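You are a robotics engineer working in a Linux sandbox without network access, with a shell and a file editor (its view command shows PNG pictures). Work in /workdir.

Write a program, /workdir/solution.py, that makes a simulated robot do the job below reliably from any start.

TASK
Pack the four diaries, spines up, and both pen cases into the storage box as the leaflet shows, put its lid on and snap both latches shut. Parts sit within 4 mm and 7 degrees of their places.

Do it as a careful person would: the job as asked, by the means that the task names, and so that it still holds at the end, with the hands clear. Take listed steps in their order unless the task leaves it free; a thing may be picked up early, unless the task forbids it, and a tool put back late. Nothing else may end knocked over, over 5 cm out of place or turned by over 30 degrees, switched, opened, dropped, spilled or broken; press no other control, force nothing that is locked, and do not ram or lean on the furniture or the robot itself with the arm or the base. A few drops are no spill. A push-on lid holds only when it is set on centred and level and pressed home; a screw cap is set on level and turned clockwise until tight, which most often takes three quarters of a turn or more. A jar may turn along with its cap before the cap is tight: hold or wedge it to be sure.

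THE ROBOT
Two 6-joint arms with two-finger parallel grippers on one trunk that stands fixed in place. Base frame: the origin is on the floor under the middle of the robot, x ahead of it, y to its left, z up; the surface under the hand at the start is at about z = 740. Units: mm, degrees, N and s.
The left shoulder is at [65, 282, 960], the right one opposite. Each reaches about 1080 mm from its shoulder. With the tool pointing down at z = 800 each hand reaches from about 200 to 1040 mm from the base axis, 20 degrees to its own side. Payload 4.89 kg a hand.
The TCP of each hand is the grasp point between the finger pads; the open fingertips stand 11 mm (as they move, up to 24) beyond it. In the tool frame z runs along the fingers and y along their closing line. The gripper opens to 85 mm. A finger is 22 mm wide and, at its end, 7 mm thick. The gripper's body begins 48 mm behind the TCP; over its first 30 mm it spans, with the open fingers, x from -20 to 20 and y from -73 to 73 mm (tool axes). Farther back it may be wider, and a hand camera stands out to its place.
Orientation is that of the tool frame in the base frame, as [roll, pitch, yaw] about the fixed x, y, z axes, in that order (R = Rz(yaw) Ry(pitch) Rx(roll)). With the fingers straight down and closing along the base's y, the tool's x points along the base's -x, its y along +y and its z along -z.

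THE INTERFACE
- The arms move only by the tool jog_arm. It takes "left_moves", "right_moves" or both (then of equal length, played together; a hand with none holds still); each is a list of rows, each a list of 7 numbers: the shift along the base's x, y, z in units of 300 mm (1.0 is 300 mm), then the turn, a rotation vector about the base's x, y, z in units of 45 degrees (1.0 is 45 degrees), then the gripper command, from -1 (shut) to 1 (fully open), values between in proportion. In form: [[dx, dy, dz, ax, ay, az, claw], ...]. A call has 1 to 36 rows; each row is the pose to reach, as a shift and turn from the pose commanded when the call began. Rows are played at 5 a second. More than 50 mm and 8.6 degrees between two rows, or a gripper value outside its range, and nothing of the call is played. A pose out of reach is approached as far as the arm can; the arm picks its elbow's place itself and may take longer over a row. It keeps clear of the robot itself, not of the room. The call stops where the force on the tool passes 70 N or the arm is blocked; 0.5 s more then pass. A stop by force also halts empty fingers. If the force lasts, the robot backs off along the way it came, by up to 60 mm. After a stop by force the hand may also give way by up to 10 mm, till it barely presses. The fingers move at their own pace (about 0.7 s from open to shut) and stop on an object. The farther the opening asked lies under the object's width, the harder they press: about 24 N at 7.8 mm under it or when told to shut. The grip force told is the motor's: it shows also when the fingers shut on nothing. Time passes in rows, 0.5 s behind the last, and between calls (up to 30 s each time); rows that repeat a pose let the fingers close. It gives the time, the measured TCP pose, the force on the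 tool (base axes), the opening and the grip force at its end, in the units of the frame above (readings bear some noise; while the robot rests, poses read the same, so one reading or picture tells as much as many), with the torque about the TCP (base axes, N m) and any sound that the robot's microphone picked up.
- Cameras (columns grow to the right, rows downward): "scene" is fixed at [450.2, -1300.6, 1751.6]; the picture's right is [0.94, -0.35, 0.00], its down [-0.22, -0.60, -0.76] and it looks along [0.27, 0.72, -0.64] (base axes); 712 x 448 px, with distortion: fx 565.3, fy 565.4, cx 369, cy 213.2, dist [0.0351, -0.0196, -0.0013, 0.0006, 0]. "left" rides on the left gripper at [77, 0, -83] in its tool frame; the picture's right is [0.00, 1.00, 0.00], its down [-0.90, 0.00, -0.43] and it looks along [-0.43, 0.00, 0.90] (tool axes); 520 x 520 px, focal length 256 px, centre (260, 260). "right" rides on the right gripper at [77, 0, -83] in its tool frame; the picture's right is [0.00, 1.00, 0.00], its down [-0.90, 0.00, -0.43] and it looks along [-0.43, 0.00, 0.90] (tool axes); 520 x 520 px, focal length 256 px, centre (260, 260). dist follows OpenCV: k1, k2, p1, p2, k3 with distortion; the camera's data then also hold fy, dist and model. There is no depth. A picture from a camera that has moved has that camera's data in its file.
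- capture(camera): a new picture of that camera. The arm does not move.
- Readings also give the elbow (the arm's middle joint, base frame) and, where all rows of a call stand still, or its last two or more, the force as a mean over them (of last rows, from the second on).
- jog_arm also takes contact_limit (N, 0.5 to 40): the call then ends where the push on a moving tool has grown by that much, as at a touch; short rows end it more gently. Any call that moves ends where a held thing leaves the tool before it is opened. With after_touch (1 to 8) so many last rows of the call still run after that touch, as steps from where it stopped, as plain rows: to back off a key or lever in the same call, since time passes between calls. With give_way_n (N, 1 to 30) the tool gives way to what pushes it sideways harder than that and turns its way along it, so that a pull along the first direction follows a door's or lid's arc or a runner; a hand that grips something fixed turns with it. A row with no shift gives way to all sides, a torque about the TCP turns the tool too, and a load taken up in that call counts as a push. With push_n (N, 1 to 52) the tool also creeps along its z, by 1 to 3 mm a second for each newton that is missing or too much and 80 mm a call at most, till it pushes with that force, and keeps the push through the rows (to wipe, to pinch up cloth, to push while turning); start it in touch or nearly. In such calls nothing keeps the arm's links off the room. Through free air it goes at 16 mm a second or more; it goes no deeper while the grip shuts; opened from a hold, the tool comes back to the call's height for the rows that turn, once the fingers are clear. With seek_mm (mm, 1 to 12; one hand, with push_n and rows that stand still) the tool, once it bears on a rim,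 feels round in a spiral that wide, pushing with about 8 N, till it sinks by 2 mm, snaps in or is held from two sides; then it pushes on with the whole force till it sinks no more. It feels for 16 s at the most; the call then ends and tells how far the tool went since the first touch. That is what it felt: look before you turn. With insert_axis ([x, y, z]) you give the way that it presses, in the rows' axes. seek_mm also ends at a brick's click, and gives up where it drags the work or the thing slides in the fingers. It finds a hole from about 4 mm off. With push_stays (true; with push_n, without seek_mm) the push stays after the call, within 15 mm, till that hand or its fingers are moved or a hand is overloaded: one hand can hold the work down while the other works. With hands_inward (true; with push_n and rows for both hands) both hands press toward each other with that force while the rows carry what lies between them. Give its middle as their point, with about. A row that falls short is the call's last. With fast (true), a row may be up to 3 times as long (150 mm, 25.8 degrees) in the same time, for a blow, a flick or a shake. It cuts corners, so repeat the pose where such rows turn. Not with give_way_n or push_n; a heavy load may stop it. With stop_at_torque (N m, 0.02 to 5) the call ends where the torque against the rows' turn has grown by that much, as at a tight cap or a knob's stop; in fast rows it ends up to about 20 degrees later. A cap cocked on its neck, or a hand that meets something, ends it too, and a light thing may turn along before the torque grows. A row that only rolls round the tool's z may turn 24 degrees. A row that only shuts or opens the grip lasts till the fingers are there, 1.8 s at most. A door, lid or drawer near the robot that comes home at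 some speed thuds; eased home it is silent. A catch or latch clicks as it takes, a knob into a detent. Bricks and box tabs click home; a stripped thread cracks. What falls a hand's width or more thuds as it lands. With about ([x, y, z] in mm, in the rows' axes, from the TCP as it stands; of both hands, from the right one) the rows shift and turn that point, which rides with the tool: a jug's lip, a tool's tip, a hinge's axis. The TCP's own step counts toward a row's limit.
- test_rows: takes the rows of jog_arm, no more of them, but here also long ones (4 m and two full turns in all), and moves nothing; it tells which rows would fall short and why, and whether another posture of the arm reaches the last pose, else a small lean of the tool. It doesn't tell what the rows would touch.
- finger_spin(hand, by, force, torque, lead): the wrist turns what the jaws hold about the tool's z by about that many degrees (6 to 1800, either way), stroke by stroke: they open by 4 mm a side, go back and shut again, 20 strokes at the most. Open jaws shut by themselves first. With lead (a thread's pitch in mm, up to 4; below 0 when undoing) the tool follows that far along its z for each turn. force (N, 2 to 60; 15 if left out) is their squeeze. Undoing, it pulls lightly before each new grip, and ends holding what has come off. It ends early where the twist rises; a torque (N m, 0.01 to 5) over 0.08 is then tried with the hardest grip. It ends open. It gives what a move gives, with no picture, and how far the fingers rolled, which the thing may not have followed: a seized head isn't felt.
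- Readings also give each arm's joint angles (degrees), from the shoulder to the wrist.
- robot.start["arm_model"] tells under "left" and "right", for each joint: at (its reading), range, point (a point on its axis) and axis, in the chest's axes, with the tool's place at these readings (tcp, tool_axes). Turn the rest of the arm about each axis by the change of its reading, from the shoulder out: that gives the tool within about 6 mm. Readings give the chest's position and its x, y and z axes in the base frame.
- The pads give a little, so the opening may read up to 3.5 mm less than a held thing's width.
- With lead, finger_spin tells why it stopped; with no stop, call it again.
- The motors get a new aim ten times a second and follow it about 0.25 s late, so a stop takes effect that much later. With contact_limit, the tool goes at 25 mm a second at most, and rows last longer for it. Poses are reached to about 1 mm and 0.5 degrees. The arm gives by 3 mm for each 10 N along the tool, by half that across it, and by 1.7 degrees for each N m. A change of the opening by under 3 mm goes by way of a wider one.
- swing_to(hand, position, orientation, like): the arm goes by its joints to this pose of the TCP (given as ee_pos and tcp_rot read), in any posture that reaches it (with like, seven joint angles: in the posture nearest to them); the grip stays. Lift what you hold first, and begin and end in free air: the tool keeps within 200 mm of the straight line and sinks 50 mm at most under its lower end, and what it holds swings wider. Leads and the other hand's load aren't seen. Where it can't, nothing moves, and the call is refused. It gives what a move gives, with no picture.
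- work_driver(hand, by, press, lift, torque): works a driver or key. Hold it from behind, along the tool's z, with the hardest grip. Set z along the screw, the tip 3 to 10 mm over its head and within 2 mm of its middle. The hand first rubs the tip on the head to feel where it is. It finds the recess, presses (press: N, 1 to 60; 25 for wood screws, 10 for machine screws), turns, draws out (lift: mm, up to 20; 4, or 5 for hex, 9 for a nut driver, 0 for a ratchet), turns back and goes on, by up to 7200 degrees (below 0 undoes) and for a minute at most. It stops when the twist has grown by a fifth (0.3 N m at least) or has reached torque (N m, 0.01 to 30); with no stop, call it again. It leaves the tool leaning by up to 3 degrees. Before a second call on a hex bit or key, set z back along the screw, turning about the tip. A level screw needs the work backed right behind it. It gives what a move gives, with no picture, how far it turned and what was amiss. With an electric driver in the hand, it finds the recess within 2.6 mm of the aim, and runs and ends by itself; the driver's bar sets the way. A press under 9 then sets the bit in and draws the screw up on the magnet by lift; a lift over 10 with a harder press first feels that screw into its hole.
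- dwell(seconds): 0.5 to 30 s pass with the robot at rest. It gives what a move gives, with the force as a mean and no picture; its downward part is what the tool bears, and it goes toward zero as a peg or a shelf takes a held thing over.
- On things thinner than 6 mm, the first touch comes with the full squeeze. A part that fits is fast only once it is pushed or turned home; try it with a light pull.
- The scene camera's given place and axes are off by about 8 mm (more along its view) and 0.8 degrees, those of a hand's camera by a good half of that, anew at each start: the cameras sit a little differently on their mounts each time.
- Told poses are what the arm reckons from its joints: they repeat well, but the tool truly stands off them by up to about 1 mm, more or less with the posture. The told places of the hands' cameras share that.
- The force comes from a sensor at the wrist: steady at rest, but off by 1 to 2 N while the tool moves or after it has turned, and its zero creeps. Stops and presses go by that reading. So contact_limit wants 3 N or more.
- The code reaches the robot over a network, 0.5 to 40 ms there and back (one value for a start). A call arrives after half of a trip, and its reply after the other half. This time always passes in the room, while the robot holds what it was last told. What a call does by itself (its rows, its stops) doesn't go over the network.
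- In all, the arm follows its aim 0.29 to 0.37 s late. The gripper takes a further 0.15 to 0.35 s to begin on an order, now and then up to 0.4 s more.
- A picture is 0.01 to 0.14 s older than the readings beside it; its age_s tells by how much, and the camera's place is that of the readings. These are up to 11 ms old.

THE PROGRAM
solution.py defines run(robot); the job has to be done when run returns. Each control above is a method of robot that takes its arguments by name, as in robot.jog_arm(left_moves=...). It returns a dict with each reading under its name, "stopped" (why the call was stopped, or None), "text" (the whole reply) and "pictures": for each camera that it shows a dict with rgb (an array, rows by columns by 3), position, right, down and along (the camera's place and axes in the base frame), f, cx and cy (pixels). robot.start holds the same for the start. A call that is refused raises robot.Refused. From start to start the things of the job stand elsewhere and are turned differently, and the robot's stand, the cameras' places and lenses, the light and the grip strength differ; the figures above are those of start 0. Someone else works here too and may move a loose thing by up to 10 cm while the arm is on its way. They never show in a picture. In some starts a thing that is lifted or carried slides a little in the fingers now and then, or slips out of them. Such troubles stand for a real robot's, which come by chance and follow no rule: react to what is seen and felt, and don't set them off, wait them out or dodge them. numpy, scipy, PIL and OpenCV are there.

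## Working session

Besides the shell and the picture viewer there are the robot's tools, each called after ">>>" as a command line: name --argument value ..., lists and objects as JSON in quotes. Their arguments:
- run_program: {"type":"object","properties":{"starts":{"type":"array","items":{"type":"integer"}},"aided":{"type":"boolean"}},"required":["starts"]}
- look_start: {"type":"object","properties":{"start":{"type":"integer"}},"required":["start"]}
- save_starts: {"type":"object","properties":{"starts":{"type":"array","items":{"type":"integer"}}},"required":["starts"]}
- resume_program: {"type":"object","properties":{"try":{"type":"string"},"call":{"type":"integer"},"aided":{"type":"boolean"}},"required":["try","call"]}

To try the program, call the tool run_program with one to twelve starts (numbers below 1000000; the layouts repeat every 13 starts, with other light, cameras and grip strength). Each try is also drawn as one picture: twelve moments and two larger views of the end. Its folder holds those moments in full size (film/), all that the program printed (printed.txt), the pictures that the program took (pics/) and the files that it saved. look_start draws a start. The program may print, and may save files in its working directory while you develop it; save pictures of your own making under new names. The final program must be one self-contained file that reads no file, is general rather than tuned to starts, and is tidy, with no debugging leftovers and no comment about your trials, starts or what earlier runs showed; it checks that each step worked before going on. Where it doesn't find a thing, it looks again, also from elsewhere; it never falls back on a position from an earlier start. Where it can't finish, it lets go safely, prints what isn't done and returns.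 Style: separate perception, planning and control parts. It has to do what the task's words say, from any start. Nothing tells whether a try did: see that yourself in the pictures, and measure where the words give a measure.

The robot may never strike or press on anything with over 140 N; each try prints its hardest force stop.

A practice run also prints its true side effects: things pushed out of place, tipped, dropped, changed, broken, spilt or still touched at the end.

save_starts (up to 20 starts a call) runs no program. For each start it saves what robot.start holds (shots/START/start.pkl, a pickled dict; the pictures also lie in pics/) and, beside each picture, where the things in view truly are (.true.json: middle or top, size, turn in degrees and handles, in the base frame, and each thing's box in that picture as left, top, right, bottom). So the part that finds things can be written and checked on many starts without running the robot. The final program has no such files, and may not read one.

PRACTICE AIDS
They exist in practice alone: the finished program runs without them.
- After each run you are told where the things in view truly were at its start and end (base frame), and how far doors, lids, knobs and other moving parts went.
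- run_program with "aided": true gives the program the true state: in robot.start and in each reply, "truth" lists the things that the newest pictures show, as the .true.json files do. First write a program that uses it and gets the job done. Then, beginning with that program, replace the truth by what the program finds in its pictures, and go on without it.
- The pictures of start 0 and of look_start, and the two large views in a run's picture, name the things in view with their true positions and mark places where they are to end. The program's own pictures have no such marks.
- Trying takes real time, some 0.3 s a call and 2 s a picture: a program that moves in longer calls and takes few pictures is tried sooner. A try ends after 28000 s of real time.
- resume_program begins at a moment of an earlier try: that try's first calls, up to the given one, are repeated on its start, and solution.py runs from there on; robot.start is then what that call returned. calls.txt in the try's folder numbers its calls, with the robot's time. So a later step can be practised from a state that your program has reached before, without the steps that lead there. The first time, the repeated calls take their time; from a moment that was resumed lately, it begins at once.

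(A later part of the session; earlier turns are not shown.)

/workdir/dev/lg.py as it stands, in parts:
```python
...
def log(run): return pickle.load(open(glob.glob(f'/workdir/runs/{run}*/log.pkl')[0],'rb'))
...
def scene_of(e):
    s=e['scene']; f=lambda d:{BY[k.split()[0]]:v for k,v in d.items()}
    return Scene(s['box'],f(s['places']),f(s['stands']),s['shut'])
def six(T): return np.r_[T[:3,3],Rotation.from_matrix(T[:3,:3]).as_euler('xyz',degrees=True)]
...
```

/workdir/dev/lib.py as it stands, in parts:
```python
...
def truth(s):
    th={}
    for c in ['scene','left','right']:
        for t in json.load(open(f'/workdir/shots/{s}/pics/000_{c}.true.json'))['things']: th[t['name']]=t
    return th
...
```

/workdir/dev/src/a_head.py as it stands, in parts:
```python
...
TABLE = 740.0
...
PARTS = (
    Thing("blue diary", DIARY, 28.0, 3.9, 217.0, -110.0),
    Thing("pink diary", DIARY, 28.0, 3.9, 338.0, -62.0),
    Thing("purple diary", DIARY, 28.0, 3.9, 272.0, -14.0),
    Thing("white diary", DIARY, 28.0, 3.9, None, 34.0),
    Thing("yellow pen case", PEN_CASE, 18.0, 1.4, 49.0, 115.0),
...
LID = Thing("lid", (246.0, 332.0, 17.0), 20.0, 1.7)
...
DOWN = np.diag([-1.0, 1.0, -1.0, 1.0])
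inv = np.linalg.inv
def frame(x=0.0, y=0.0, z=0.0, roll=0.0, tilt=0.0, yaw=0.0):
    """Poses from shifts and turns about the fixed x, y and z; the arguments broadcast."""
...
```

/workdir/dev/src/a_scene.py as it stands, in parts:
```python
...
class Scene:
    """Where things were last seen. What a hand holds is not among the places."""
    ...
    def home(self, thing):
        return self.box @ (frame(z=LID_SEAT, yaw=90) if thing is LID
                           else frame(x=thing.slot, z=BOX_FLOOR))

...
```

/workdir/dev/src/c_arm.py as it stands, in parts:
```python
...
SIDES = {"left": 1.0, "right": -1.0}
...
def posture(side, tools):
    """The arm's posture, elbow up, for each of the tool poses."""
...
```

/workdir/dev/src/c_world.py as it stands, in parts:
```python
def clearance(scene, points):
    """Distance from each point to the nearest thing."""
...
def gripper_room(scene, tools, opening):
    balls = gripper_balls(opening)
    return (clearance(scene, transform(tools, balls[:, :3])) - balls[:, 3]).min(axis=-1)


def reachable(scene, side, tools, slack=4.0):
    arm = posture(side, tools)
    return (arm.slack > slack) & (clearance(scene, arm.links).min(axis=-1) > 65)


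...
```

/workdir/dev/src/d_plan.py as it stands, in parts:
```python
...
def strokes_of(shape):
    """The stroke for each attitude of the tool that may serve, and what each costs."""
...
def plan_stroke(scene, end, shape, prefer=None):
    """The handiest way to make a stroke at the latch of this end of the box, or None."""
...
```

```bash
cd /workdir/dev; cat src/c_arm.py src/c_world.py src/e_hand.py; cat dbg.py; cat lg.py; cat sm.sh; cat tp.py; cat resume.py; cat ed.py; cat lib.py
```

```text
# ======================================================================================
# Planning: the arms and what is in their way
# ======================================================================================

SIDES = {"left": 1.0, "right": -1.0}
UPPER_ARM, FOREARM, WRIST_ASIDE, WRIST_AHEAD, WRIST_TO_TCP = 425.0, 392.0, 134.0, 100.0, 242.1
ROOM_LEFT = 550.0               # the arms stay on this side of the left shoulder's column


def arm_root(side):
    return np.array([60.0, 420.0 * SIDES[side], 960.0])


@dataclass
class Posture:
    slack: np.ndarray           # mm left till the arm is stretched; below 0 if out of range
    spin: np.ndarray            # the last joint's angle
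    links: np.ndarray           # points in the wrist and the forearm


def posture(side, tools):
    """The arm's posture, elbow up, for each of the tool poses."""
    sign, root, axis = SIDES[side], arm_root(side), tools[..., :3, 2]
    wrist = tools[..., :3, 3] - WRIST_TO_TCP * axis - root
    radius = np.maximum(np.hypot(wrist[..., 0], wrist[..., 1]), WRIST_ASIDE)
    bearing = np.arctan2(wrist[..., 1], wrist[..., 0]) + sign * np.arcsin(WRIST_ASIDE / radius)
    ahead = np.stack([np.cos(bearing), np.sin(bearing), 0 * bearing], axis=-1)
    aside = np.stack([-np.sin(bearing), np.cos(bearing), 0 * bearing], axis=-1)
    link = np.cross(axis, aside)
    squareness = np.linalg.norm(link, axis=-1)
    link /= np.maximum(squareness, 1e-9)[..., None]
    knuckle = wrist - WRIST_AHEAD * link
    out, up = np.vecdot(knuckle, ahead), knuckle[..., 2]
    span = np.hypot(out, up)
    bend = np.arccos(np.clip((span**2 - UPPER_ARM**2 - FOREARM**2) / (2 * UPPER_ARM * FOREARM),
                             -1, 1))
    lift = np.arctan2(out, up) - np.arctan2(FOREARM * np.sin(bend),
                                            UPPER_ARM + FOREARM * np.cos(bend))
    nod = np.degrees(lift + bend - np.arctan2(-link[..., 2], np.vecdot(link, ahead)))
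    spin = sign * np.degrees(np.arctan2(-np.vecdot(tools[..., :3, 1], link),
                                        -np.vecdot(tools[..., :3, 0], link)))
    in_range = ((np.abs(spin) < 170) & (nod > -60) & (nod < 265) & (np.degrees(bend) < 150)
                & (squareness > 0.35))
    vertical = np.array([0.0, 0.0, 1.0])
    end = out[..., None] * ahead + up[..., None] * vertical
    elbow = UPPER_ARM * (np.sin(lift)[..., None] * ahead + np.cos(lift)[..., None] * vertical)
    links = np.stack([wrist, knuckle, end, 0.7 * end + 0.3 * elbow], axis=-2) + root
    slack = UPPER_ARM + FOREARM - span
    return Posture(np.where(in_range, slack, np.minimum(slack, -50.0)), spin, links)


def clearance(scene, points):
    """Distance from each point to the nearest thing."""
    def outside(excess):
        return np.linalg.norm(np.maximum(excess, 0), axis=-1) + np.minimum(excess.max(axis=-1), 0)

    flat = points.reshape(-1, 3)
    gaps = [flat[:, 2] - TABLE, ROOM_LEFT - flat[:, 1]]
    gaps += [outside(np.abs(transform(inv(pose), flat)) - half) for pose, half in scene.blocks()]
    if LID in scene.places:
        local = transform(inv(scene.places[LID] @ frame(z=HANDLE_TOP - 12)), flat)
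        gaps.append(outside(np.abs(local) - (LID.grip / 2, HANDLE_REACH, 12)))
    if scene.box is not None:
        local = transform(inv(scene.box), flat)
        plan, height = np.abs(local[:, :2]), local[:, 2]
        share = np.clip(height / TOP_BEAD[3], 0, 1)[:, None]
        bead = (1 - share) * FOOT_BEAD + share * TOP_BEAD
        wall = outside(plan - bead[:, :2] + bead[:, 2:3]) - bead[:, 2]
        gaps.append(np.hypot(wall, np.maximum(height - TOP_BEAD[3], 0)) - 1.6)
        gaps.append(np.hypot(np.maximum(np.abs(wall - 7) - 5, 0), height - FLANGE_BEAD[3]) - 2)
    return np.min(gaps, axis=0).reshape(points.shape[:-1])


def gripper_room(scene, tools, opening):
    balls = gripper_balls(opening)
    return (clearance(scene, transform(tools, balls[:, :3])) - balls[:, 3]).min(axis=-1)


def reachable(scene, side, tools, slack=4.0):
    arm = posture(side, tools)
    return (arm.slack > slack) & (clearance(scene, arm.links).min(axis=-1) > 65)


def passable(scene, side, tools, opening, load):
    """Whether the arm can follow these poses; load holds points that ride with the tool."""
    arm = posture(side, tools)
    if arm.slack.min() < min(0.5, arm.slack[0]) or np.abs(np.diff(arm.spin)).max() > 90:
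        return False
    rooms = [gripper_room(scene, tools, opening), clearance(scene, arm.links).min(axis=-1) - 53]
    if load is not None:
        rooms.append(clearance(scene, transform(tools, load)).min(axis=-1))
    return all(room.min() >= min(12.0, room[0] - 1, room[-1] - 1) for room in rooms)


def toward_root(side, point):
    way = (arm_root(side) - point) * (1, 1, 0)
    return way / np.linalg.norm(way)


def raised(side, tool, pivot, height):
    """The tool lifted by this height and tipped back about the pivot as the reach demands."""
    axis = np.cross((0, 0, 1), toward_root(side, pivot))
    tips = np.tile(frame(*pivot) @ frame(z=height), (16, 1, 1))
    tips[:, :3, :3] = Rotation.from_rotvec(np.arange(0, 32, 2)[:, None] * axis, True).as_matrix()
    tools = tips @ frame(*-pivot) @ tool
    return tools[np.argmax(np.minimum(posture(side, tools).slack, 10.0))]


def hovering(side, tool, height):
    return raised(side, tool, tool[:3, 3] + FINGERTIP * tool[:3, 2], height)


def transit(scene, side, start, goal, opening, load=None):
    """Legs of close-set poses that lead through free air from start to goal, or None."""
    def drawn_in(tool, back, up):
        return frame(*(back * toward_root(side, tool[:3, 3]) + (0, 0, up))) @ tool

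    level = max(start[2, 3], goal[2, 3])
    for back, up in ((0, None), (0, 0), (40, 30), (100, 30), (60, 110), (180, 60), (260, 160)):
        a, b = (tool if up is None else drawn_in(tool, back, level + up - tool[2, 3])
                for tool in (start, goal))
        for long_way in (False, True):
            legs = [blend(start, a, 10, 4), blend(a, b, 10, 4, long_way), blend(b, goal, 10, 4)]
            if passable(scene, side, np.concatenate([[start], *legs]), opening, load):
                return legs
    return None


def parking(side):
    return frame(420, 310 * SIDES[side], 1090) @ DOWN


def route(scene, side, start, goal, opening, load=None):
    """Like transit, but by way of the parking place where there is no shorter way."""
    for stops in ((start, goal), (start, parking(side), goal)):
        parts = [transit(scene, side, a, b, opening, load) for a, b in itertools.pairwise(stops)]
        if all(parts):
            return list(itertools.chain(*parts))
    return None


def viewpoint(scene, side, target, distance, turn=0.0, slope=0.0):
    """A tool pose whose camera looks at the target from above, as steeply as the arm can.

    turn spins the camera about its line of sight; slope is that line's least angle to the vertical.
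    """
    back = toward_root(side, target)
    bearing = math.degrees(math.atan2(-back[1], -back[0]))
    tools = (frame(*target, tilt=-np.arange(slope, 66, 3), yaw=bearing)
             @ frame(z=distance, yaw=turn) @ frame(tilt=8) @ DOWN @ frame(*-CAMERA))
    usable = reachable(scene, side, tools, 12.0) & (gripper_room(scene, tools, 85) > 25)
    return tools[np.argmax(usable)] if usable.any() else None


# ======================================================================================
# Control: one hand
# ======================================================================================

def paced(tools, step, turn):
    """Splits a path into calls: for each the places and rotations of rows that ease in and out."""
    places, rotations = tools[:, :3, 3], Rotation.from_matrix(tools[:, :3, :3])
    effort = np.maximum(np.linalg.norm(np.diff(places, axis=0), axis=1) / step,
                        np.degrees((rotations[1:] * rotations[:-1].inv()).magnitude()) / turn)
    clock = np.append(0, np.cumsum(effort + 1e-6))
    calls = math.ceil(clock[-1] / 32)
    count = np.arange(1, math.ceil(clock[-1] / calls) + 3)
    speeds = np.append(np.minimum(np.minimum(count, count[::-1]) / 2.5, 1), 0)
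    for call in range(calls):
        times = np.minimum((call + np.cumsum(speeds) / speeds.sum()) / calls, 1) * clock[-1]
        yield (np.column_stack([np.interp(times, clock, axis) for axis in places.T]),
               Slerp(clock, rotations)(times))


class Hand:
    """One arm with its gripper and its camera."""

    def __init__(self, robot, side):
        self.robot, self.side = robot, side
        self.readings = robot.start
        self.opening = 85.0             # as last ordered
        self.told_mount = told_mount(robot.start["pictures"][side], self.pose)
        self.mount = self.told_mount.copy()
        self.clicked = False

    @property
    def pose(self):
        return frame(*self.readings[f"{self.side}_ee_pos"], *self.readings[f"{self.side}_tcp_rot"])

    @property
    def width(self):
        return self.readings[f"{self.side}_width"]

    def jog(self, moves, **options):
        rows = [[*map(float, move), self.opening / 42.5 - 1] for move in moves]
        try:
            self.readings = self.robot.jog_arm(**{f"{self.side}_moves": rows}, **options)
        except self.robot.Refused as refusal:
            raise Trouble(f"a move was refused: {refusal}") from refusal
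        self.clicked |= "click" in str(self.readings.get("heard"))
        return self.readings["stopped"]

    def grip(self, opening):
        self.opening = float(opening)
        self.jog(np.zeros((1, 6)))

    def follow(self, tools, step=35.0, turn=8.0, **options):
        """Goes along the poses by so much a row; tells why it stopped early, if it did."""
        if len(tools) == 1 and close(self.pose, tools[0], 0.3, 0.15):
            return None
        for places, rotations in paced(np.array([self.pose, *tools]), step, turn):
            start = self.pose
            turns = (rotations * Rotation.from_matrix(start[:3, :3]).inv()).as_rotvec(degrees=True)
            stopped = self.jog(np.hstack([(places - start[:3, 3]) / 300, turns / 45]), **options)
            if stopped:
                return stopped
        return None

    def move(self, tools, step=35.0, turn=8.0, **options):
        """Goes along poses at which it should touch nothing."""
        stopped = self.follow(tools, step, turn, **options)
        if stopped or not close(self.pose, tools[-1], 6, 3):
            raise Trouble(f"the {self.side} hand did not arrive: {stopped or 'it fell short'}")

    def travel(self, scene, goal, load=None, **options):
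        """Goes to the goal round all that is in the way; load holds points of what it carries."""
        legs = route(scene, self.side, self.pose, goal, max(self.width, self.opening), load)
        if legs is None:
            raise Trouble(f"there is no free way for the {self.side} hand")
        for leg in legs:
            self.move(leg, *(() if load is None else (25.0, 6.5)), **options)

    def withdraw(self):
        """Rises till the fingers are above everything on the table."""
        height = CARRY_HEIGHT + 2 * FINGERTIP - self.pose[2, 3]
        if height > 1:
            self.follow([hovering(self.side, self.pose, height)], 8, 3)

    def look(self):
        picture = self.robot.capture(camera=self.side)["pictures"][self.side]
        return View(picture, self.mount, self.pose, self.width)




# ---------------- debug layer ----------------
import pickle, time, traceback, sys
np.set_printoptions(precision=1, suppress=True, linewidth=200)
DBG = dict(truth={}, log=[], n=0, t=0, out=open('dbg.txt', 'w'))
def six(T): return np.r_[T[:3,3],Rotation.from_matrix(T[:3,:3]).as_euler('xyz',degrees=True)]
def dprint(*a): print(f"[{DBG['n']} {DBG['t']:.0f}s]", *a, file=DBG['out'], flush=True)
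def tru(thing):
    t=DBG['truth'].get('ribbed storage box' if thing is None else 'handled box lid' if thing is LID else thing.name)
    return t
def vs(thing,pose):
    t=tru(thing)
    if not t or t['n']<DBG['n']-1: return ''
    c=transform(inv(pose),[t['centre']])[0]-(0,0,82.5 if thing is None else 19.7 if thing is LID else thing.size[2]/2)
    return f"true-est {c} yaw {(t['yaw']+(90 if thing is LID else 0)-heading(pose)+90)%180-90:.1f} tilt {t['tilt']}/{slant(pose):.1f}"
def trace_note(kind, thing, r, extra):
    name = thing.name[:6] if thing else ''
    if isinstance(r, Fit):
        e = six(extra) if kind=='hand' else '' if extra is None else f'{extra:.2f}'
        dprint('   ', kind, name, f"sup {r.support:.2f} n {r.found} d {r.doubt:.1f}", e, vs(thing, r.pose) or six(r.pose)[[0,1,2,5]])
    elif isinstance(r, np.ndarray): dprint(' ', kind, name, six(r), extra or '')
    else: dprint(' ', kind, name, r, extra)
    return r
class Spy:
    def __init__(s, robot): s.r=robot; s.Refused=robot.Refused; s.start=robot.start; s.note(robot.start)
    def note(s, r):
        DBG['t']=r.get('t',DBG['t'])
        if 'left_ee_pos' in r: DBG['r']=r
        R=DBG['r']
        for t in r.get('truth') or []:
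            old=DBG['truth'].get(t['name']); new=DBG['truth'][t['name']]=dict(t,n=DBG['n'],held=None)
            th=next((p for p in PARTS if p.name==t['name']), LID if 'lid' in t['name'] else None)
            for side in SIDES:
                c=transform(inv(frame(*R[side+'_ee_pos'],*R[side+'_tcp_rot'])),[t['centre']])[0]
                if th and abs(c[1])<10 and np.linalg.norm(c)<110 and R[side+'_grip_force']>5 and R[side+'_width']>8: new['held']=c
            if old is None or 'latch' in t['name']: continue
            if new['held'] is not None and old['held'] is not None:
                if np.linalg.norm(new['held']-old['held'])>2.6: dprint('!!SLID',t['name'],old['held'],'->',new['held'],'tilt',old['tilt'],t['tilt'],'since',old['n'])
            elif new['held'] is None and np.linalg.norm(np.subtract(t['centre'],old['centre']))>(7 if old['held'] is None else 15):
                dprint('!!MOVED' if old['held'] is None else '!!FELL',t['name'],old['centre'],old['yaw'],'->',t['centre'],t['yaw'],'tilt',t['tilt'],'since',old['n'])
    def __getattr__(s, name):
        def call(**k):
            r=getattr(s.r,name)(**k); DBG['n']+=1; s.note(r)
            if r.get('stopped') or r.get('heard'):
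                side='left' if 'left_moves' in k else 'right'
                dprint('STOP' if r.get('stopped') else 'HEARD', side, r.get('stopped'), r.get('heard'), r.get(side+'_ee_pos'), r.get(side+'_ft_force'), r.get(side+'_width'))
            return r
        return call
_View=View
class View(_View):
    def __init__(s, picture, mount, tool, opening):
        super().__init__(picture, mount, tool, opening)
        DBG['log'].append(dict(n=DBG['n'],picture={k:v for k,v in picture.items()},mount=mount,tool=tool,width=opening,truth=dict(DBG['truth']),
            scene=dump_scene(DBG['work'].scene)))
def dump_scene(sc): return dict(box=sc.box,places={t.name:p for t,p in sc.places.items()},stands={t.name:p for t,p in sc.stands.items()},shut=sc.shut)
_Workplace=Workplace
class Workplace(_Workplace):
    def __init__(s, robot): super().__init__(robot); DBG['work']=s
_plan_carry=plan_carry
def plan_carry(scene, thing):
    t0=time.time(); c=_plan_carry(scene, thing)
    if c:
        g=c.grip; tip=g[:3,3]+24*g[:3,2]
        dprint(f"PLAN {thing.name} {c.side} cost {c.cost:.1f} lean {math.degrees(math.atan2(g[1,2],-g[2,2])):.0f} tip {tip} cam {transform(g,[CAMERA])[0]} {c.dock.tilt},{c.dock.spare} -> {c.goal.owner.name} {c.goal.in_box} {c.goal.turn} ({time.time()-t0:.1f}s)")
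    return c
_inspect=Mover.inspect
def _i(s,with_box):
    k=len(DBG['log']); g=s.grip; _inspect(s,with_box)
    DBG['log'][k].update(held=s.thing.name,nominal=g)
Mover.inspect=_i
_is_home=Scene.is_home
def _ih(s,thing,within):
    d=inv(s.home(thing))@facing(s.places[thing],s.home(thing))
    if np.linalg.norm(d[:3,3])<20: dprint('  home',thing.name[:6],six(d)[[0,1,5]])
    return _is_home(s,thing,within)
Scene.is_home=_ih
_run=run
def run(robot):
    try: globals().get('EXPERIMENT',_run)(Spy(robot))
    except Exception: dprint(traceback.format_exc()); print(traceback.format_exc()[-150:])
    finally: pickle.dump(DBG['log'],open('log.pkl','wb'))
import sys, pickle, glob, numpy as np, cv2, importlib.util, subprocess
from lib import montage
np.set_printoptions(precision=1, suppress=True, linewidth=200)
src=''.join(open('/workdir/dev/src/'+f).read() for f in open('/workdir/dev/order.txt').read().split())
def trace_note(k,t,r,e): return r
exec(compile(src,'src','exec'),globals())
BY={t.name.split()[0]:t for t in (*PARTS,LID)}
def log(run): return pickle.load(open(glob.glob(f'/workdir/runs/{run}*/log.pkl')[0],'rb'))
def view(e): return View(e['picture'],e['mount'],e['tool'],e['width'])
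def at(L,n): return next(e for e in L if e['n']==n)
def scene_of(e):
    s=e['scene']; f=lambda d:{BY[k.split()[0]]:v for k,v in d.items()}
    return Scene(s['box'],f(s['places']),f(s['stands']),s['shut'])
def six(T): return np.r_[T[:3,3],Rotation.from_matrix(T[:3,:3]).as_euler('xyz',degrees=True)]
def big(e,S=2): return cv2.resize(np.asarray(e['picture']['rgb']).astype(np.uint8),None,fx=S,fy=S,interpolation=cv2.INTER_CUBIC)
def dots(im,px,col,S=2,r=1):
    for p in np.reshape(px,(-1,2)):
        if np.abs(p).max()<3000: cv2.circle(im,tuple(np.round(((p+0.5)*S-0.5)*8).astype(int).tolist()),int(r*8),col,-1,cv2.LINE_AA,3)
#!/bin/bash
cd /workdir/runs; for d in $1*; do echo == $d; grep -E "${2:-!!|STOP|HEARD|stroke|Trouble|TROUBLE}" $d/dbg.txt | sed -e 's/stopped in row.*got//' -e 's/stopped in row [0-9]* ([a-z]* hand)://' -e 's/; the commanded pose is now the measured one//' -e 's/\.0,/,/g' -e 's/\.0\]/]/g' -e 's/  */ /g'| cut -c1-170 | head -${3:-24}; done
import sys,time
from lib import truth
exec(''.join(open(f'/workdir/dev/src/{n}.py').read() for n in ('a_head','a_grip','a_scene','b_see','b_things','c_arm','c_world','d_plan')))
np.set_printoptions(precision=1,suppress=True,linewidth=200)
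def scene_of(s):
    th=truth(s)
    for alt in (13,19,25,32,45,103):
        if alt%13==s: th={**truth(alt),**th}
    b=th['ribbed storage box']; sc=Scene(frame(*b['centre'][:2],TABLE,yaw=b['yaw']))
    for p in PARTS:
        t=th[p.name]; sc.places[p]=frame(*t['centre'][:2],750,yaw=t['yaw']+180)
    t=th['handled box lid']; sc.places[LID]=frame(*t['centre'][:2],740,yaw=t['yaw']+90)
    sc.stands=dict(sc.places)
    return sc
def desc(g):
    tip=g[:3,3]+24*g[:3,2]
    return f"lean {math.degrees(math.atan2(g[1,2],-g[2,2])):4.0f} tl {math.degrees(math.asin(g[0,2])):3.0f} off {tip[1]:4.0f} z {tip[2]:4.0f} cam {np.sign(g[1,0]):2.0f} camz {(g@[77,0,-83,1])[2]:4.0f}"
if __name__=='__main__':
  for s in map(int,sys.argv[1:]):
    sc=scene_of(s); print('== layout',s,sc.box[:2,3],round(heading(sc.box)))
    t0=time.time(); aw=awkwardness(sc); d=plan_drag(sc)
    if d: sc=sc.with_box(d[1][-1]@inv(d[1][0])@sc.box); print('   drag',d[0],sc.box[:2,3],round(heading(sc.box)),aw,awkwardness(sc),time.time()-t0)
    for p in (*PARTS,LID):
        for hop in range(3):
            t0=time.time(); c=plan_carry(sc,p)
            if c is None: print('  ',p.name,'NONE'); break
            goal=sc.at(c.goal); d,k=best_docks(sc.without(p),c.side,p,goal,c.grip[None],False)
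            if c.cost>5.5 or hop: print(f'   {p.name[:6]:6} {c.side:5} cost {c.cost:4.1f} {desc(c.grip)} take {c.dock.tilt},{c.dock.spare} put {d[0].tilt},{d[0].rise} -> {c.goal.owner.name[:5]} {c.goal.in_box} {c.goal.turn} room {gripper_room(sc.without(p),goal@d[0].offset(p)@c.grip,p.grip+5):.1f} t {time.time()-t0:.1f}')
            sc.places[p]=goal
            if c.goal.owner==p and c.goal.in_box: break
        sc.places[p]=sc.home(p)
    for end in(1,-1):
        for sh in(lift_stroke,press_stroke):
            st=plan_stroke(sc,end,sh)
            if st is None: print('   latch',end,sh.__name__,'NONE'); continue
            z=st.tools[0,:3,2]
            if abs(z[1])>.3: print('   latch',end,sh.__name__,st.side,'az',round(math.degrees(math.atan2(-z[1],-z[0]))),'lean',round(math.degrees(math.acos(-z[2]))),'x',st.tools[0,:3,0])

def restored(robot, run, n):
    L=pickle.load(open(f'/workdir/runs/{run}/log.pkl','rb'))
    e=[e for e in L if e['n']<=n][-1]; s=e['scene']; BY={t.name:t for t in (*PARTS,LID)}
    robot.start=dict(robot.dwell(seconds=0.5),pictures={k:robot.capture(camera=k)['pictures'][k] for k in SIDES})
    job=Job(robot); f=lambda d:{BY[k]:v for k,v in d.items()}
    job.work.scene=Scene(s['box'],f(s['places']),f(s['stands']),s['shut'])
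    job.work.hands['right'].mount=L[0]['mount']
    job.work.hands['left'].mount=next(e['mount'] for e in L if e['mount'] is not L[0]['mount'])
    for h in job.work.hands.values(): h.opening=min(85,h.width) if robot.start[h.side+'_grip_force']<5 else 0.
    return job
def latches(): return [v['now'] for k,v in sorted(DBG['truth'].items()) if 'latch' in k]
def sub(f,a,b):
    f=f if '/' in f or f=='dbg.py' else 'src/'+f
    s=open(f).read(); assert s.count(a)==1,(f,a,s.count(a)); open(f,'w').write(s.replace(a,b))
def swap(f,start,end,new):
    f='src/'+f; s=open(f).read(); assert s.count(start)==1,(f,start,s.count(start)); i=s.index(start); j=s.index(end,i+1) if end else len(s)
    open(f,'w').write(s[:i]+new+s[j:])
import numpy as np, cv2, json, pickle
from PIL import Image
from scipy.spatial.transform import Rotation as Rot
class Cam:
    def __init__(s,d,rgb=None):
        s.p=np.array(d['position'],float); s.R=np.array([d['right'],d['down'],d['along']],float)
        s.fx=d['f']; s.fy=d.get('fy',d['f']); s.cx=d['cx']; s.cy=d['cy']; s.dist=np.array(d.get('dist',[0]*5),float)
        s.rgb=d.get('rgb',rgb)
        s.K=np.array([[s.fx,0,s.cx],[0,s.fy,s.cy],[0,0,1]])
    def proj(s,P):
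        P=np.atleast_2d(np.array(P,float)); q=(P-s.p)@s.R.T
        return cv2.projectPoints(q,np.zeros(3),np.zeros(3),s.K,s.dist)[0].reshape(-1,2)
    def ray(s,uv):
        uv=np.atleast_2d(np.array(uv,float)); n=cv2.undistortPoints(uv.reshape(-1,1,2),s.K,s.dist).reshape(-1,2)
        d=np.c_[n,np.ones(len(n))]@s.R; return d/np.linalg.norm(d,axis=1,keepdims=True)
    def onz(s,uv,z):
        d=s.ray(uv); return s.p+d*((z-s.p[2])/d[:,2])[:,None]
def load(path):
    path=path.replace('.png','')
    return Cam(json.load(open(path+'.json')),np.array(Image.open(path+'.png').convert('RGB')))
def tri(obs):
    A=np.zeros((3,3));b=np.zeros(3)
    for c,uv in obs:
        d=c.ray(uv)[0]; M=np.eye(3)-np.outer(d,d); A+=M; b+=M@c.p
    return np.linalg.solve(A,b)
def truth(s):
    th={}
    for c in ['scene','left','right']:
        for t in json.load(open(f'/workdir/shots/{s}/pics/000_{c}.true.json'))['things']: th[t['name']]=t
    return th
def start(s): return pickle.load(open(f'/workdir/shots/{s}/start.pkl','rb'))
def montage(ims,cols,path,scale=1):
    ims=[np.array(Image.open(i).convert('RGB')) if isinstance(i,str) else i for i in ims]
    ims=[np.dstack([i]*3) if i.ndim==2 else i for i in ims]
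    if scale!=1: ims=[cv2.resize(i,None,fx=scale,fy=scale,interpolation=cv2.INTER_CUBIC if scale>1 else cv2.INTER_AREA) for i in ims]
    h=max(i.shape[0] for i in ims); w=max(i.shape[1] for i in ims); rows=-(-len(ims)//cols)
    W=np.zeros((rows*h,cols*w,3),np.uint8)
    for k,i in enumerate(ims): W[(k//cols)*h:(k//cols)*h+i.shape[0],(k%cols)*w:(k%cols)*w+i.shape[1]]=i
    Image.fromarray(W).save(path)
```

```bash
cd /workdir/dev; cat > t_latch.py <<'EOF'
from lg import *
from lib import truth
import time
def truth_scene(s):
    th=truth(s)
    for alt in (13,19,25,32,45,103):
        if alt%13==s: th={**truth(alt),**th}
    b=th['ribbed storage box']; sc=Scene(frame(*b['centre'][:2],TABLE,yaw=b['yaw']))
    for p in PARTS:
        t=th[p.name]; sc.places[p]=frame(*t['centre'][:2],750,yaw=t['yaw']+180)
    t=th['handled box lid']; sc.places[LID]=frame(*t['centre'][:2],740,yaw=t['yaw']+90)
    sc.stands=dict(sc.places)
    return sc,th
def packed(scene): return replace(scene, places={thing: scene.home(thing) for thing in (*PARTS, LID)})
def why(scene,end,shape):
    hinge, rest = scene.hinge(end), replace(scene, shut=scene.shut | {end})
    strokes, costs = strokes_of(shape)
    out=[]
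    for side in SIDES:
        slack = posture(side, hinge @ strokes).slack
        for k in np.argsort(-slack.min(1))[:6]:
            tools=hinge@strokes[k]; z=strokes[k][0,:3,2]
            out.append((slack[k].min(),side,round(math.degrees(math.atan2(-z[1],-z[0]))),round(math.degrees(math.acos(-z[2]))),round(costs[k],1),slack[k].round(),round(gripper_room(rest,tools,0).min(),1),round(float(gripper_room(scene,tools[0],0)),1),reachable(scene,side,tools,-100).all()))
    for o in sorted(out,key=lambda o:-o[0])[:6]: print('    ',*o[1:])
if __name__=='__main__':
  for s in range(13):
    sc,th=truth_scene(s); p=packed(sc)
    print(s,six(sc.box)[[0,1,5]],[(None if (st:=plan_stroke(p,e,sh)) is None else (st.side[0],round(float(st.cost),1))) for e in (1,-1) for sh in (lift_stroke,press_stroke)], [ (k[:10],v['centre'],v.get('size'),v['yaw']) for k,v in th.items() if 'leaflet' in k])
  L=log('020_start0'); sc=scene_of(L[-1]); print(six(sc.box))
  for sh in (lift_stroke,press_stroke): print(sh.__name__); why(sc,1,sh)
EOF
python t_latch.py; ./sm.sh 020_start0 'stroke|TROUBLE|latch|STOP' 40 | tail -15;  ./sm.sh 020_start12 'stroke|TROUBLE|latch' 40
```

```text
0 [856. -67.  -8.] [None, None, ('r', 0.0), ('r', 0.0)] []
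1 [ 835. -160.   85.] [('l', 0.0), ('l', 0.0), ('r', 0.0), ('r', 0.0)] []
2 [ 773. -190.  -90.] [('r', 0.0), ('r', 0.0), ('l', 0.0), ('l', 0.0)] []
3 [ 811. -331.   88.] [('l', 0.0), ('l', 0.0), ('r', 0.0), ('r', 0.0)] []
4 [ 791. -246.  -95.] [('r', 0.0), ('r', 0.0), ('l', 0.0), ('l', 0.0)] []
5 [ 803. -203. -103.] [('r', 0.0), ('r', 0.0), ('l', 0.1), ('l', 0.1)] []
6 [ 826. -146.  100.] [('l', 0.0), ('l', 0.0), ('r', 0.1), ('r', 0.1)] []
7 [ 887. -154.  102.] [('l', 0.0), ('l', 0.0), ('r', 0.2), ('r', 0.4)] []
8 [ 834. -187.  168.] [('r', 0.0), ('r', 0.0), None, None] []
9 [ 838. -192.  -68.] [('r', 0.4), ('r', 0.4), ('l', 0.0), ('l', 0.0)] []
10 [ 796. -246.   93.] [('l', 0.0), ('l', 0.0), ('r', 0.0), ('r', 0.0)] []
11 [ 836. -167.  -81.] [('r', 0.1), ('r', 0.1), ('l', 0.0), ('l', 0.0)] []
12 [ 852. -243. -168.] [('r', 0.0), ('r', 0.0), None, None] []
[823.3 -67.5 740.    0.    0.  -31.4]
lift_stroke
     right -105 63 4.9 [169. 144. 145. 143. 143. 143. 144. 146. 149. 146.] -23.6 -12.9 True
     right -105 55 4.4 [166. 145. 145. 143. 142. 142. 143. 145. 147. 143.] -26.0 -13.1 True
     right -105 47 4.9 [154. 137. 137. 135. 134. 133. 134. 135. 137. 131.] -14.7 -14.1 True
     right -90 63 3.8 [136. 119. 120. 118. 117. 117. 118. 120. 123. 117.] -14.2 -6.1 True
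     right -105 40 5.4 [137. 124. 124. 121. 120. 119. 120. 121. 123. 115.] -13.8 -8.5 True
     right -90 55 3.2 [132. 119. 119. 117. 116. 115. 116. 118. 120. 112.] -13.7 -6.1 True
press_stroke
     right -135 47 8.8 [ 99. 119. 121. 123. 125. 128. 131. 104.] -10.2 -9.1 True
     right -135 47 8.8 [ 99. 119. 121. 123. 125. 128. 131. 104.] -10.2 -9.1 True
     right -135 47 7.8 [ 97. 117. 118. 120. 122. 125. 128. 101.] -20.8 -20.8 True
     right -120 47 7.3 [ 94. 115. 116. 118. 120. 123. 126.  99.] -8.7 -1.1 True
     right -120 47 7.3 [ 94. 115. 116. 118. 120. 123. 126.  99.] -8.7 -1.1 True
     right -120 47 6.3 [ 92. 112. 114. 116. 119. 121. 125.  97.] -20.6 -20.6 True
== 020_start0
[73 176s] STOP left None [737, -16.3, 878.4] [-1, 0.2, -2.7] 27.9
[92 221s] STOP left None [769.9, -36.1, 866.6] [0.5, -0.5, -2.4] 27.9
[111 264s] STOP left None [810.7, -61.7, 866.4] [0.5, 0.2, -1.1] 27.9
[130 309s] STOP left None [728.7, 205.4, 872.5] [0, 0, -1.9] 27.9
[151 360s] STOP right None [850, -89.1, 866.1] [-0.5, -0.2, -1.7] 27.9
[170 406s] STOP right None [912.4, -124.6, 873.7] [-0.6, -0.4, -0.3] 18.0
[191 463s] STOP left None [680.9, 195, 868.3] [0.5, 0.4, 0.5] 18.0
[212 515s] STOP right None [889, -109.9, 862] [-0.3, 0.3, 1.1] 18.0
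[243 581s] STOP right None [824.2, -68.5, 933.9] [0.2, -0.8, -2.2] 20.4
[255 602s] TROUBLE the latch is out of reach None
[261 608s] TROUBLE the latch is out of reach None
[267 614s] TROUBLE the latch is out of reach None
[273 621s] TROUBLE the latch is out of reach None
== 020_start12
[263 634s] stroke (1, 'right', 0.0) (False, False)
[268 646s] stroke (1, 'right', 0.0) (False, True)
[274 657s] latch 0.119 None
[277 660s] TROUBLE the latch is out of reach None
[292 694s] stroke (-1, 'left', 4.1) (False, False)
[297 709s] stroke (-1, 'left', 5.1) (False, True)
[304 726s] latch 0.139 None
```

```bash
cd /workdir/dev; cat > t2.py <<'EOF'
from t_latch import *
L=log('020_start0'); sc=scene_of(L[-1]); print(six(sc.box), six(inv(sc.home(LID))@sc.places[LID]))
print([ (t.name[:5],six(p)[[0,1,5]]) for t,p in sc.stands.items()])
def table(scene,end,shape,rolls=(180,)):
    hinge, rest = scene.hinge(end), replace(scene, shut=scene.shut | {end})
    for roll in rolls:
      print(shape.__name__,'roll',roll)
      for lean in (70,63,55,47,40,25):
        row=[]
        for bearing in range(-120,-29,15):
            att=frame(tilt=lean,yaw=bearing)@frame(yaw=roll)@DOWN
            tools=hinge@shape(att)
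            arm=posture('right',tools)
            row.append(f"{bearing}: s{arm.slack.min():4.0f} g{gripper_room(rest,tools,0).min():5.1f} 0{gripper_room(scene,tools[0],0):5.1f} l{clearance(scene,arm.links).min():4.0f}")
        print(lean,' |'.join(row))
table(sc,1,lift_stroke,(180,90,-90)); table(sc,1,press_stroke)
EOF
python t2.py; git log --oneline 2>/dev/null | head -3; ls /workdir/runs/016*; ls
```

```text
[823.3 -67.5 740.    0.    0.  -31.4] [-0.6 -1.   0.   0.   0.  -0.2]
[('lid', array([ 902.8, -563.9,  -18.4])), ('blue ', array([780.6, 215.8,  11.5])), ('pink ', array([926.4, 245.7,  11.6])), ('purpl', array([728.5, 205. ,  11.6])), ('white', array([874.4, 234.7,  11.5])), ('yello', array([681.1, 194.8,  11.7])), ('green', array([827.6, 225.1,  11.5]))]
lift_stroke roll 180
70 -120: s 153 g-28.4 0 -9.7 l 103 |-105: s 135 g-20.3 0 -5.4 l 108 |-90: s 110 g-13.8 0 -0.1 l 123 |-75: s -50 g -8.8 0 17.8 l 167 |-60: s  -2 g  7.8 0 20.7 l 178 |-45: s -97 g 11.4 0 17.7 l 194 |-30: s-182 g 10.8 0 20.1 l 195
63 -120: s 159 g-28.1 0-12.9 l 124 |-105: s 143 g-23.6 0-12.9 l 145 |-90: s 117 g-14.2 0 -6.1 l 160 |-75: s  73 g-10.0 0 14.6 l 172 |-60: s   2 g  6.1 0 19.6 l 176 |-45: s -84 g 12.1 0 16.6 l 190 |-30: s-165 g 11.6 0 19.2 l 213
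55 -120: s 157 g-26.0 0-14.3 l 129 |-105: s 142 g-26.0 0-13.1 l 149 |-90: s 112 g-13.7 0 -6.1 l 159 |-75: s  66 g-13.1 0 11.3 l 170 |-60: s   1 g  3.6 0 17.9 l 175 |-45: s -74 g 12.9 0 15.0 l 187 |-30: s-147 g 12.6 0 17.7 l 208
47 -120: s 147 g-14.7 0-14.1 l 125 |-105: s 131 g-14.7 0-14.1 l 150 |-90: s 101 g-13.8 0 -6.1 l 161 |-75: s  57 g-12.0 0 12.4 l 171 |-60: s  -1 g  0.6 0 15.7 l 176 |-45: s -67 g 13.8 0 12.9 l 186 |-30: s-131 g 13.7 0 15.8 l 204
40 -120: s 130 g-13.8 0-10.1 l 128 |-105: s 115 g-13.8 0 -8.5 l 150 |-90: s  87 g-12.6 0 -1.7 l 165 |-75: s  46 g-10.7 0 13.0 l 173 |-60: s  -5 g -0.0 0 13.4 l 178 |-45: s -62 g 14.7 0 10.7 l 186 |-30: s-119 g 14.8 0 13.8 l 202
25 -120: s  78 g-14.3 0 -1.7 l 150 |-105: s  67 g-14.2 0  6.3 l 163 |-90: s  47 g-14.2 0  9.2 l 173 |-75: s  18 g -8.4 0 11.0 l 181 |-60: s -17 g -0.6 0  7.4 l 186 |-45: s -56 g  9.6 0  5.4 l 191 |-30: s -95 g 17.2 0  8.6 l 198
lift_stroke roll 90
70 -120: s 153 g-30.6 0-29.7 l 103 |-105: s 135 g-26.9 0 -3.0 l 108 |-90: s 110 g  0.3 0 17.7 l 123 |-75: s -50 g 11.1 0 26.5 l 167 |-60: s  -2 g 10.0 0 22.8 l 178 |-45: s -97 g  9.7 0 18.9 l 194 |-30: s-182 g 10.0 0 19.9 l 195
63 -120: s 159 g-29.8 0-15.0 l 124 |-105: s 143 g-29.8 0 -7.5 l 145 |-90: s 117 g -3.7 0 15.2 l 160 |-75: s  73 g 11.4 0 25.5 l 172 |-60: s   2 g 10.7 0 21.7 l 176 |-45: s -84 g 10.6 0 17.7 l 190 |-30: s-165 g 11.2 0 18.8 l 213
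55 -120: s 157 g-27.9 0-12.8 l 129 |-105: s 142 g-19.5 0 -2.9 l 149 |-90: s 112 g -9.7 0 14.9 l 159 |-75: s  66 g  7.6 0 24.2 l 170 |-60: s   1 g 11.6 0 20.4 l 175 |-45: s -74 g 11.9 0 16.4 l 187 |-30: s-147 g 12.7 0 17.7 l 208
47 -120: s 147 g-27.9 0-10.1 l 125 |-105: s 131 g-17.7 0 -3.6 l 150 |-90: s 101 g -6.2 0 14.9 l 161 |-75: s  57 g  4.6 0 22.4 l 171 |-60: s  -1 g 11.3 0 18.7 l 176 |-45: s -67 g 13.1 0 14.6 l 186 |-30: s-131 g 14.2 0 16.1 l 204
40 -120: s 130 g-17.3 0-13.0 l 128 |-105: s 115 g-15.2 0 -1.5 l 150 |-90: s  87 g  3.2 0 14.9 l 165 |-75: s  46 g  6.8 0 20.5 l 173 |-60: s  -5 g 11.7 0 16.7 l 178 |-45: s -62 g 14.3 0 12.6 l 186 |-30: s-119 g 15.6 0 14.4 l 202
25 -120: s  78 g-13.0 0 -1.3 l 150 |-105: s  67 g -7.2 0  5.2 l 163 |-90: s  47 g  6.8 0 13.7 l 173 |-75: s  18 g 11.3 0 12.8 l 181 |-60: s -17 g 13.6 0  9.2 l 186 |-45: s -56 g 14.5 0  6.7 l 191 |-30: s -95 g 15.9 0  9.6 l 198
lift_stroke roll -90
70 -120: s 153 g-28.6 0-17.3 l 103 |-105: s 135 g-26.4 0 -3.0 l 108 |-90: s 110 g-10.8 0 17.7 l 123 |-75: s -50 g -2.0 0 26.5 l 167 |-60: s  -2 g 10.0 0 22.8 l 178 |-45: s -97 g  9.7 0 18.9 l 194 |-30: s-182 g 10.0 0 19.9 l 195
63 -120: s 159 g-27.2 0-18.3 l 124 |-105: s 143 g-26.5 0 -7.5 l 145 |-90: s 117 g-14.1 0 15.2 l 160 |-75: s -50 g -5.2 0 25.5 l 172 |-60: s   2 g 10.7 0 21.7 l 176 |-45: s -84 g 10.6 0 17.7 l 190 |-30: s-165 g 11.2 0 18.8 l 213
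55 -120: s 157 g-27.9 0-12.8 l 129 |-105: s 142 g-24.7 0 -2.9 l 149 |-90: s 112 g-19.4 0 14.9 l 159 |-75: s  66 g-10.1 0 24.2 l 170 |-60: s   1 g 11.4 0 20.4 l 175 |-45: s -74 g 11.9 0 16.4 l 187 |-30: s-147 g 12.7 0 17.7 l 208
47 -120: s 147 g-27.9 0-10.1 l 125 |-105: s 131 g-17.7 0 -3.6 l 150 |-90: s 101 g-13.7 0 14.9 l 161 |-75: s  57 g-12.2 0 22.4 l 171 |-60: s -50 g  8.1 0 18.7 l 176 |-45: s -67 g 13.1 0 14.6 l 186 |-30: s-131 g 14.2 0 16.1 l 204
40 -120: s 130 g-17.3 0-13.0 l 128 |-105: s 115 g-15.2 0 -1.5 l 150 |-90: s  87 g -5.0 0 14.9 l 165 |-75: s  46 g -4.8 0 20.5 l 173 |-60: s -50 g  7.9 0 16.7 l 178 |-45: s -62 g 14.3 0 12.6 l 186 |-30: s-119 g 15.6 0 14.4 l 202
25 -120: s  78 g-13.0 0 -1.3 l 150 |-105: s  67 g -7.2 0  5.2 l 163 |-90: s  47 g  6.8 0 13.7 l 173 |-75: s  18 g 10.3 0 12.8 l 181 |-60: s -50 g 13.3 0  9.2 l 186 |-45: s -56 g 14.5 0  6.7 l 191 |-30: s -95 g 15.9 0  9.6 l 198
press_stroke roll 180
70 -120: s  98 g -7.3 0-11.0 l 112 |-105: s  82 g -6.1 0 -4.0 l 137 |-90: s  36 g  0.1 0 24.6 l 153 |-75: s  12 g  4.3 0 36.8 l 161 |-60: s -35 g  7.5 0 23.7 l 172 |-45: s-114 g  4.4 0  4.4 l 195 |-30: s-194 g  4.4 0 -2.2 l 213
63 -120: s 109 g-18.5 0 -9.3 l 108 |-105: s  89 g -7.0 0 -7.6 l 132 |-90: s  53 g -2.9 0 12.7 l 149 |-75: s  19 g  6.0 0 26.2 l 159 |-60: s -30 g  8.4 0 20.8 l 173 |-45: s-102 g  4.4 0  9.5 l 197 |-30: s-178 g  4.4 0  6.8 l 219
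55 -120: s  42 g  9.7 0 34.7 l 109 |-105: s  49 g 13.2 0 22.0 l 133 |-90: s  61 g  0.6 0  3.6 l 150 |-75: s  20 g  1.7 0 17.3 l 162 |-60: s -29 g  5.6 0 17.2 l 177 |-45: s -95 g  4.4 0 14.0 l 201 |-30: s-161 g  4.4 0 10.1 l 221
47 -120: s  92 g-20.6 0-20.6 l 124 |-105: s  75 g -9.4 0  1.7 l 142 |-90: s  50 g  6.3 0  1.6 l 158 |-75: s  17 g  7.4 0  8.5 l 170 |-60: s -32 g  6.0 0 15.3 l 184 |-45: s -91 g  4.4 0 16.8 l 205 |-30: s-149 g  4.3 0 15.8 l 225
40 -120: s  74 g -4.0 0 -4.0 l 140 |-105: s  58 g -1.8 0  5.7 l 155 |-90: s  36 g  9.2 0  4.0 l 167 |-75: s   7 g  7.8 0  9.7 l 179 |-60: s -37 g  6.4 0 15.0 l 192 |-45: s -87 g  5.0 0 17.4 l 210 |-30: s-138 g  4.3 0 16.5 l 225
25 -120: s  22 g  2.2 0 10.0 l 182 |-105: s  10 g  2.8 0 12.1 l 189 |-90: s  -4 g  9.3 0 10.5 l 195 |-75: s -22 g  9.2 0 13.0 l 202 |-60: s -52 g  9.2 0 17.6 l 212 |-45: s -84 g  8.6 0 21.0 l 224 |-30: s-117 g  6.3 0 18.7 l 230
/workdir/runs/016_start0:
calls.txt
dbg.txt
film
film.png
log.pkl
pics
printed.txt
solution.py

/workdir/runs/016_start12:
calls.txt
dbg.txt
film
film.png
log.pkl
pics
printed.txt
solution.py

/workdir/runs/016_start2:
calls.txt
dbg.txt
film
film.png
log.pkl
pics
printed.txt
solution.py

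/workdir/runs/016_start5:
calls.txt
dbg.txt
film
film.png
log.pkl
pics
printed.txt
solution.py

/workdir/runs/016_start6:
calls.txt
dbg.txt
film
film.png
log.pkl
pics
printed.txt
solution.py

/workdir/runs/016_start8:
calls.txt
dbg.txt
film
film.png
log.pkl
pics
printed.txt
solution.py
base.py
build.sh
data.py
dbg.py
e1.py
e2.py
e3.py
e4.py
e5.py
e6.py
ed.py
g2.py
g3.py
g4.py
geo.py
kin.py
lg.py
lib.py
order.txt
resume.py
sm.sh
src
t2.py
t3.py
t4.py
t5.py
t6.py
t7.py
t8.py
t_latch.py
th.py
th2.py
thv.py
tp.py
ts.py
x1.py
x2.py
```

```bash
cd /workdir/runs; awk '/^def lift_stroke/,/^def awkwardness/' 016_start0/solution.py; grep -h -E "stroke|latch" 016_start{0,8,12}/dbg.txt | cut -c1-200; for r in 017 018 019; do ls -d $r*; grep -h -E "stroke|latch|LATCH" $r*/dbg.txt | cut -c1-200 | head -20; done
```

```text
def lift_stroke(attitude, bearing):
    """The shut fingers slide under the open latch's edge and follow it up its arc."""
    along = attitude[:3, 2]
    upward = (0, 0, 1) - along[2] * along
    contact = (FINGERTIP - 14) * along + 11 * upward / np.linalg.norm(upward)
    angles = np.radians(np.arange(122, 45, -12))
    across = LATCH_HALF * math.sin(math.radians(bearing))
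    arc = frame(27.8 * np.sin(angles), across, 27.8 * np.cos(angles)) @ frame(*-contact) @ attitude
    under = frame(z=-10) @ arc[0]
    return np.array([under @ frame(z=-40), under, *arc, frame(x=18) @ arc[-1] @ frame(z=-15)])


def press_stroke(attitude, bearing):
    """The shut fingers push the raised latch in over the lid."""
    corners = transform(attitude, combinations((-11, 11), (-7, 7), (FINGERTIP,)).T)
    leading = corners[corners[:, 0] < corners[:, 0].min() + 1].mean(axis=0)
    tool = frame(*((0, 0, 19) - leading)) @ attitude
    balls = gripper_balls(0)
    centres = transform(tool, balls[:, :3])
    innermost = (centres[:, 0] - balls[:, 3])[centres[:, 2] < 29].min(initial=0.0)
    return frame(x=np.array([34, 20, 1, 34]) - innermost) @ tool


@functools.cache
def strokes_of(shape):
    """The stroke for each attitude of the tool that may serve, and what each costs."""
    leans, swing = ((63, 55, 47, 40), 105) if shape is lift_stroke else ((55, 47, 40, 25, 10), 150)
    bearing, lean, roll = combinations(range(-swing, swing + 1, 15), leans, (180, -90, 90))
    attitudes = frame(tilt=lean, yaw=bearing) @ frame(yaw=roll) @ DOWN
    return (np.array([shape(*pair) for pair in zip(attitudes, bearing)]),
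            (bearing / 50)**2 + np.abs(lean - 55) / 15 + (roll != 180))


def plan_stroke(scene, end, shape, prefer=None):
    """The handiest way to make a stroke at the latch of this end of the box, or None."""
    hinge, rest = scene.hinge(end), replace(scene, shut=scene.shut | {end})
    strokes, costs = strokes_of(shape)
    options = []
    for side in SIDES:
        slack = posture(side, hinge @ strokes).slack.min(axis=1)
        total = costs + 2 * (prefer not in (None, side)) + np.exp(1 - slack / 15)
        options += [Stroke(side, strokes[k], total[k]) for k in np.flatnonzero(slack > 4)]
    for stroke in sorted(options, key=lambda option: option.cost):
        tools = hinge @ stroke.tools
        if (gripper_room(rest, tools, 0).min() > 1.5 and gripper_room(scene, tools[:2], 0).min() > 1
                and reachable(scene, stroke.side, tools).all()):
            return stroke
    return None


def awkwardness(scene):
[293 626s]   stroke  (1, 'right', np.float64(3.8849262830698486)) (None, False)
[301 641s]   stroke  (1, 'right', np.float64(3.7352679049767765)) ("stopped in row 13 (right hand): the force on the tool changed by as much as was asked; the commanded pose now lies on the row's line
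[311 669s]   stroke  (-1, 'left', np.float64(1.4346021196229272e-10)) (None, False)
[318 679s]   stroke  (-1, 'left', np.float64(0.0900000002681547)) ("stopped in row 7 (left hand): the force on the tool changed by as much as was asked; the commanded pose now lies on the row's line, 
[332 741s]   stroke  (1, 'right', np.float64(4.0703633380006547e-10)) (None, False)
[339 753s]   stroke  (1, 'right', np.float64(0.09000000004987847)) (None, True)
    job.latch(end)
  File "solution.py", line 1480, in latch
    hand.travel(work.scene, work.scene.hinge(end) @ stroke.tools[0])
[325 708s]   stroke  (1, 'right', np.float64(1.6116681341761983e-11)) (None, False)
[332 720s]   stroke  (1, 'right', np.float64(0.0900000000036594)) (None, True)
[341 743s]   stroke  (-1, 'left', np.float64(1.8461074634642467)) (None, False)
[348 754s]   stroke  (-1, 'left', np.float64(3.5100811164549035)) ("stopped in row 12 (left hand): the force on the tool changed by as much as was asked; the commanded pose now lies on the row's line,
017_start0
018_start0
019_start12
```

```bash
cd /workdir/dev; cat e6.py | head -60; cat x2.py | head -40; tail -30 /workdir/runs/020_start12/printed.txt; python - <<'EOF'
from lg import *
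L=log('020_start12')
for e in L[-9:]:
    print(e['n'],[(k,v.get('now'),v['n']) for k,v in e['truth'].items() if 'latch' in k])
print({k:(v['centre'],v.get('size'),v.get('yaw')) for k,v in L[-1]['truth'].items() if 'latch' not in k and 'diary' not in k and 'case' not in k})
EOF
```

```text
np.set_printoptions(precision=2,suppress=True,linewidth=200)
def six(T): return np.r_[T[:3,3],Rotation.from_matrix(T[:3,:3]).as_euler('xyz',degrees=True)]
def run(robot):
    h=Hand(robot,'right'); sc=Scene()
    for turn,dist,slope in((-115,330,0),(0,300,25),(115,270,0)):
        v=viewpoint(sc,'right',np.array([791,-246,820.]),dist,turn,slope); h.travel(sc,v)
        print('end ',six(inv(v)@h.pose),h.readings['t'])
        for k in range(3):
            p=robot.capture(camera='right')['pictures']['right']; print('  cam',transform(inv(v),[p['position']])[0]-CAMERA)
            h.readings=robot.dwell(seconds=0.5); print('  dw ',six(inv(v)@h.pose),transform(inv(v)@h.pose,[CAMERA])[0]-CAMERA,h.readings['t'])
def EXPERIMENT(robot):
    run,n,end,side=('016_start0',298,1,'right') if robot.start['t']<660 else ('016_start0',315,-1,'left') if robot.start['t']<700 else ('016_start12',345,-1,'left')
    job=restored(robot,run,n); w=job.work; h=w.hands[side]; H=w.scene.hinge(end); h.look()
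    st=plan_stroke(w.scene,end,press_stroke,side); T=H@st.tools
    for x in (20,16,13,11,9,8,7,6,5,4,3,2,1,0,-1,-2):
        h.follow([H@frame(x=x-1)@st.tools[2]],2,2)
        r=h.readings
        dprint(x,six(inv(H)@h.pose)[:3],H[:3,:3].T@r[side+'_ft_force'],latches(),DBG['truth']['ribbed storage box']['centre'],DBG['truth']['handled box lid']['centre'])
        if h.clicked: break
While shutting the second latch: the latch is out of reach.
The box is packed and latched.
241 [('right ribbed box latch', 120.0, 241), ('left ribbed box latch', 120.0, 241)]
247 [('right ribbed box latch', 120.0, 247), ('left ribbed box latch', 120.0, 247)]
250 [('right ribbed box latch', 120.0, 250), ('left ribbed box latch', 120.0, 250)]
256 [('right ribbed box latch', 120.0, 256), ('left ribbed box latch', 120.0, 256)]
274 [('right ribbed box latch', -0.0, 274), ('left ribbed box latch', 120.0, 274)]
277 [('right ribbed box latch', -0.0, 277), ('left ribbed box latch', 120.0, 277)]
280 [('right ribbed box latch', -0.0, 280), ('left ribbed box latch', 120.0, 280)]
283 [('right ribbed box latch', -0.0, 283), ('left ribbed box latch', 120.0, 283)]
304 [('right ribbed box latch', -0.0, 304), ('left ribbed box latch', -0.0, 304)]
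{'ribbed storage box': ([819.0, -181.0, 822.0], [345.0, 236.0, 165.0], -146.0), 'handled box lid': ([819.0, -181.0, 912.0], [332.0, 246.0, 40.0], -146.0), 'book rack': ([783.0, 114.0, 762.0], [297.0, 130.0, 44.0], 4.0), 'packing leaflet': ([1182.0, -161.0, 873.0], [420.0, 193.0, 265.0], -96.0)}
```

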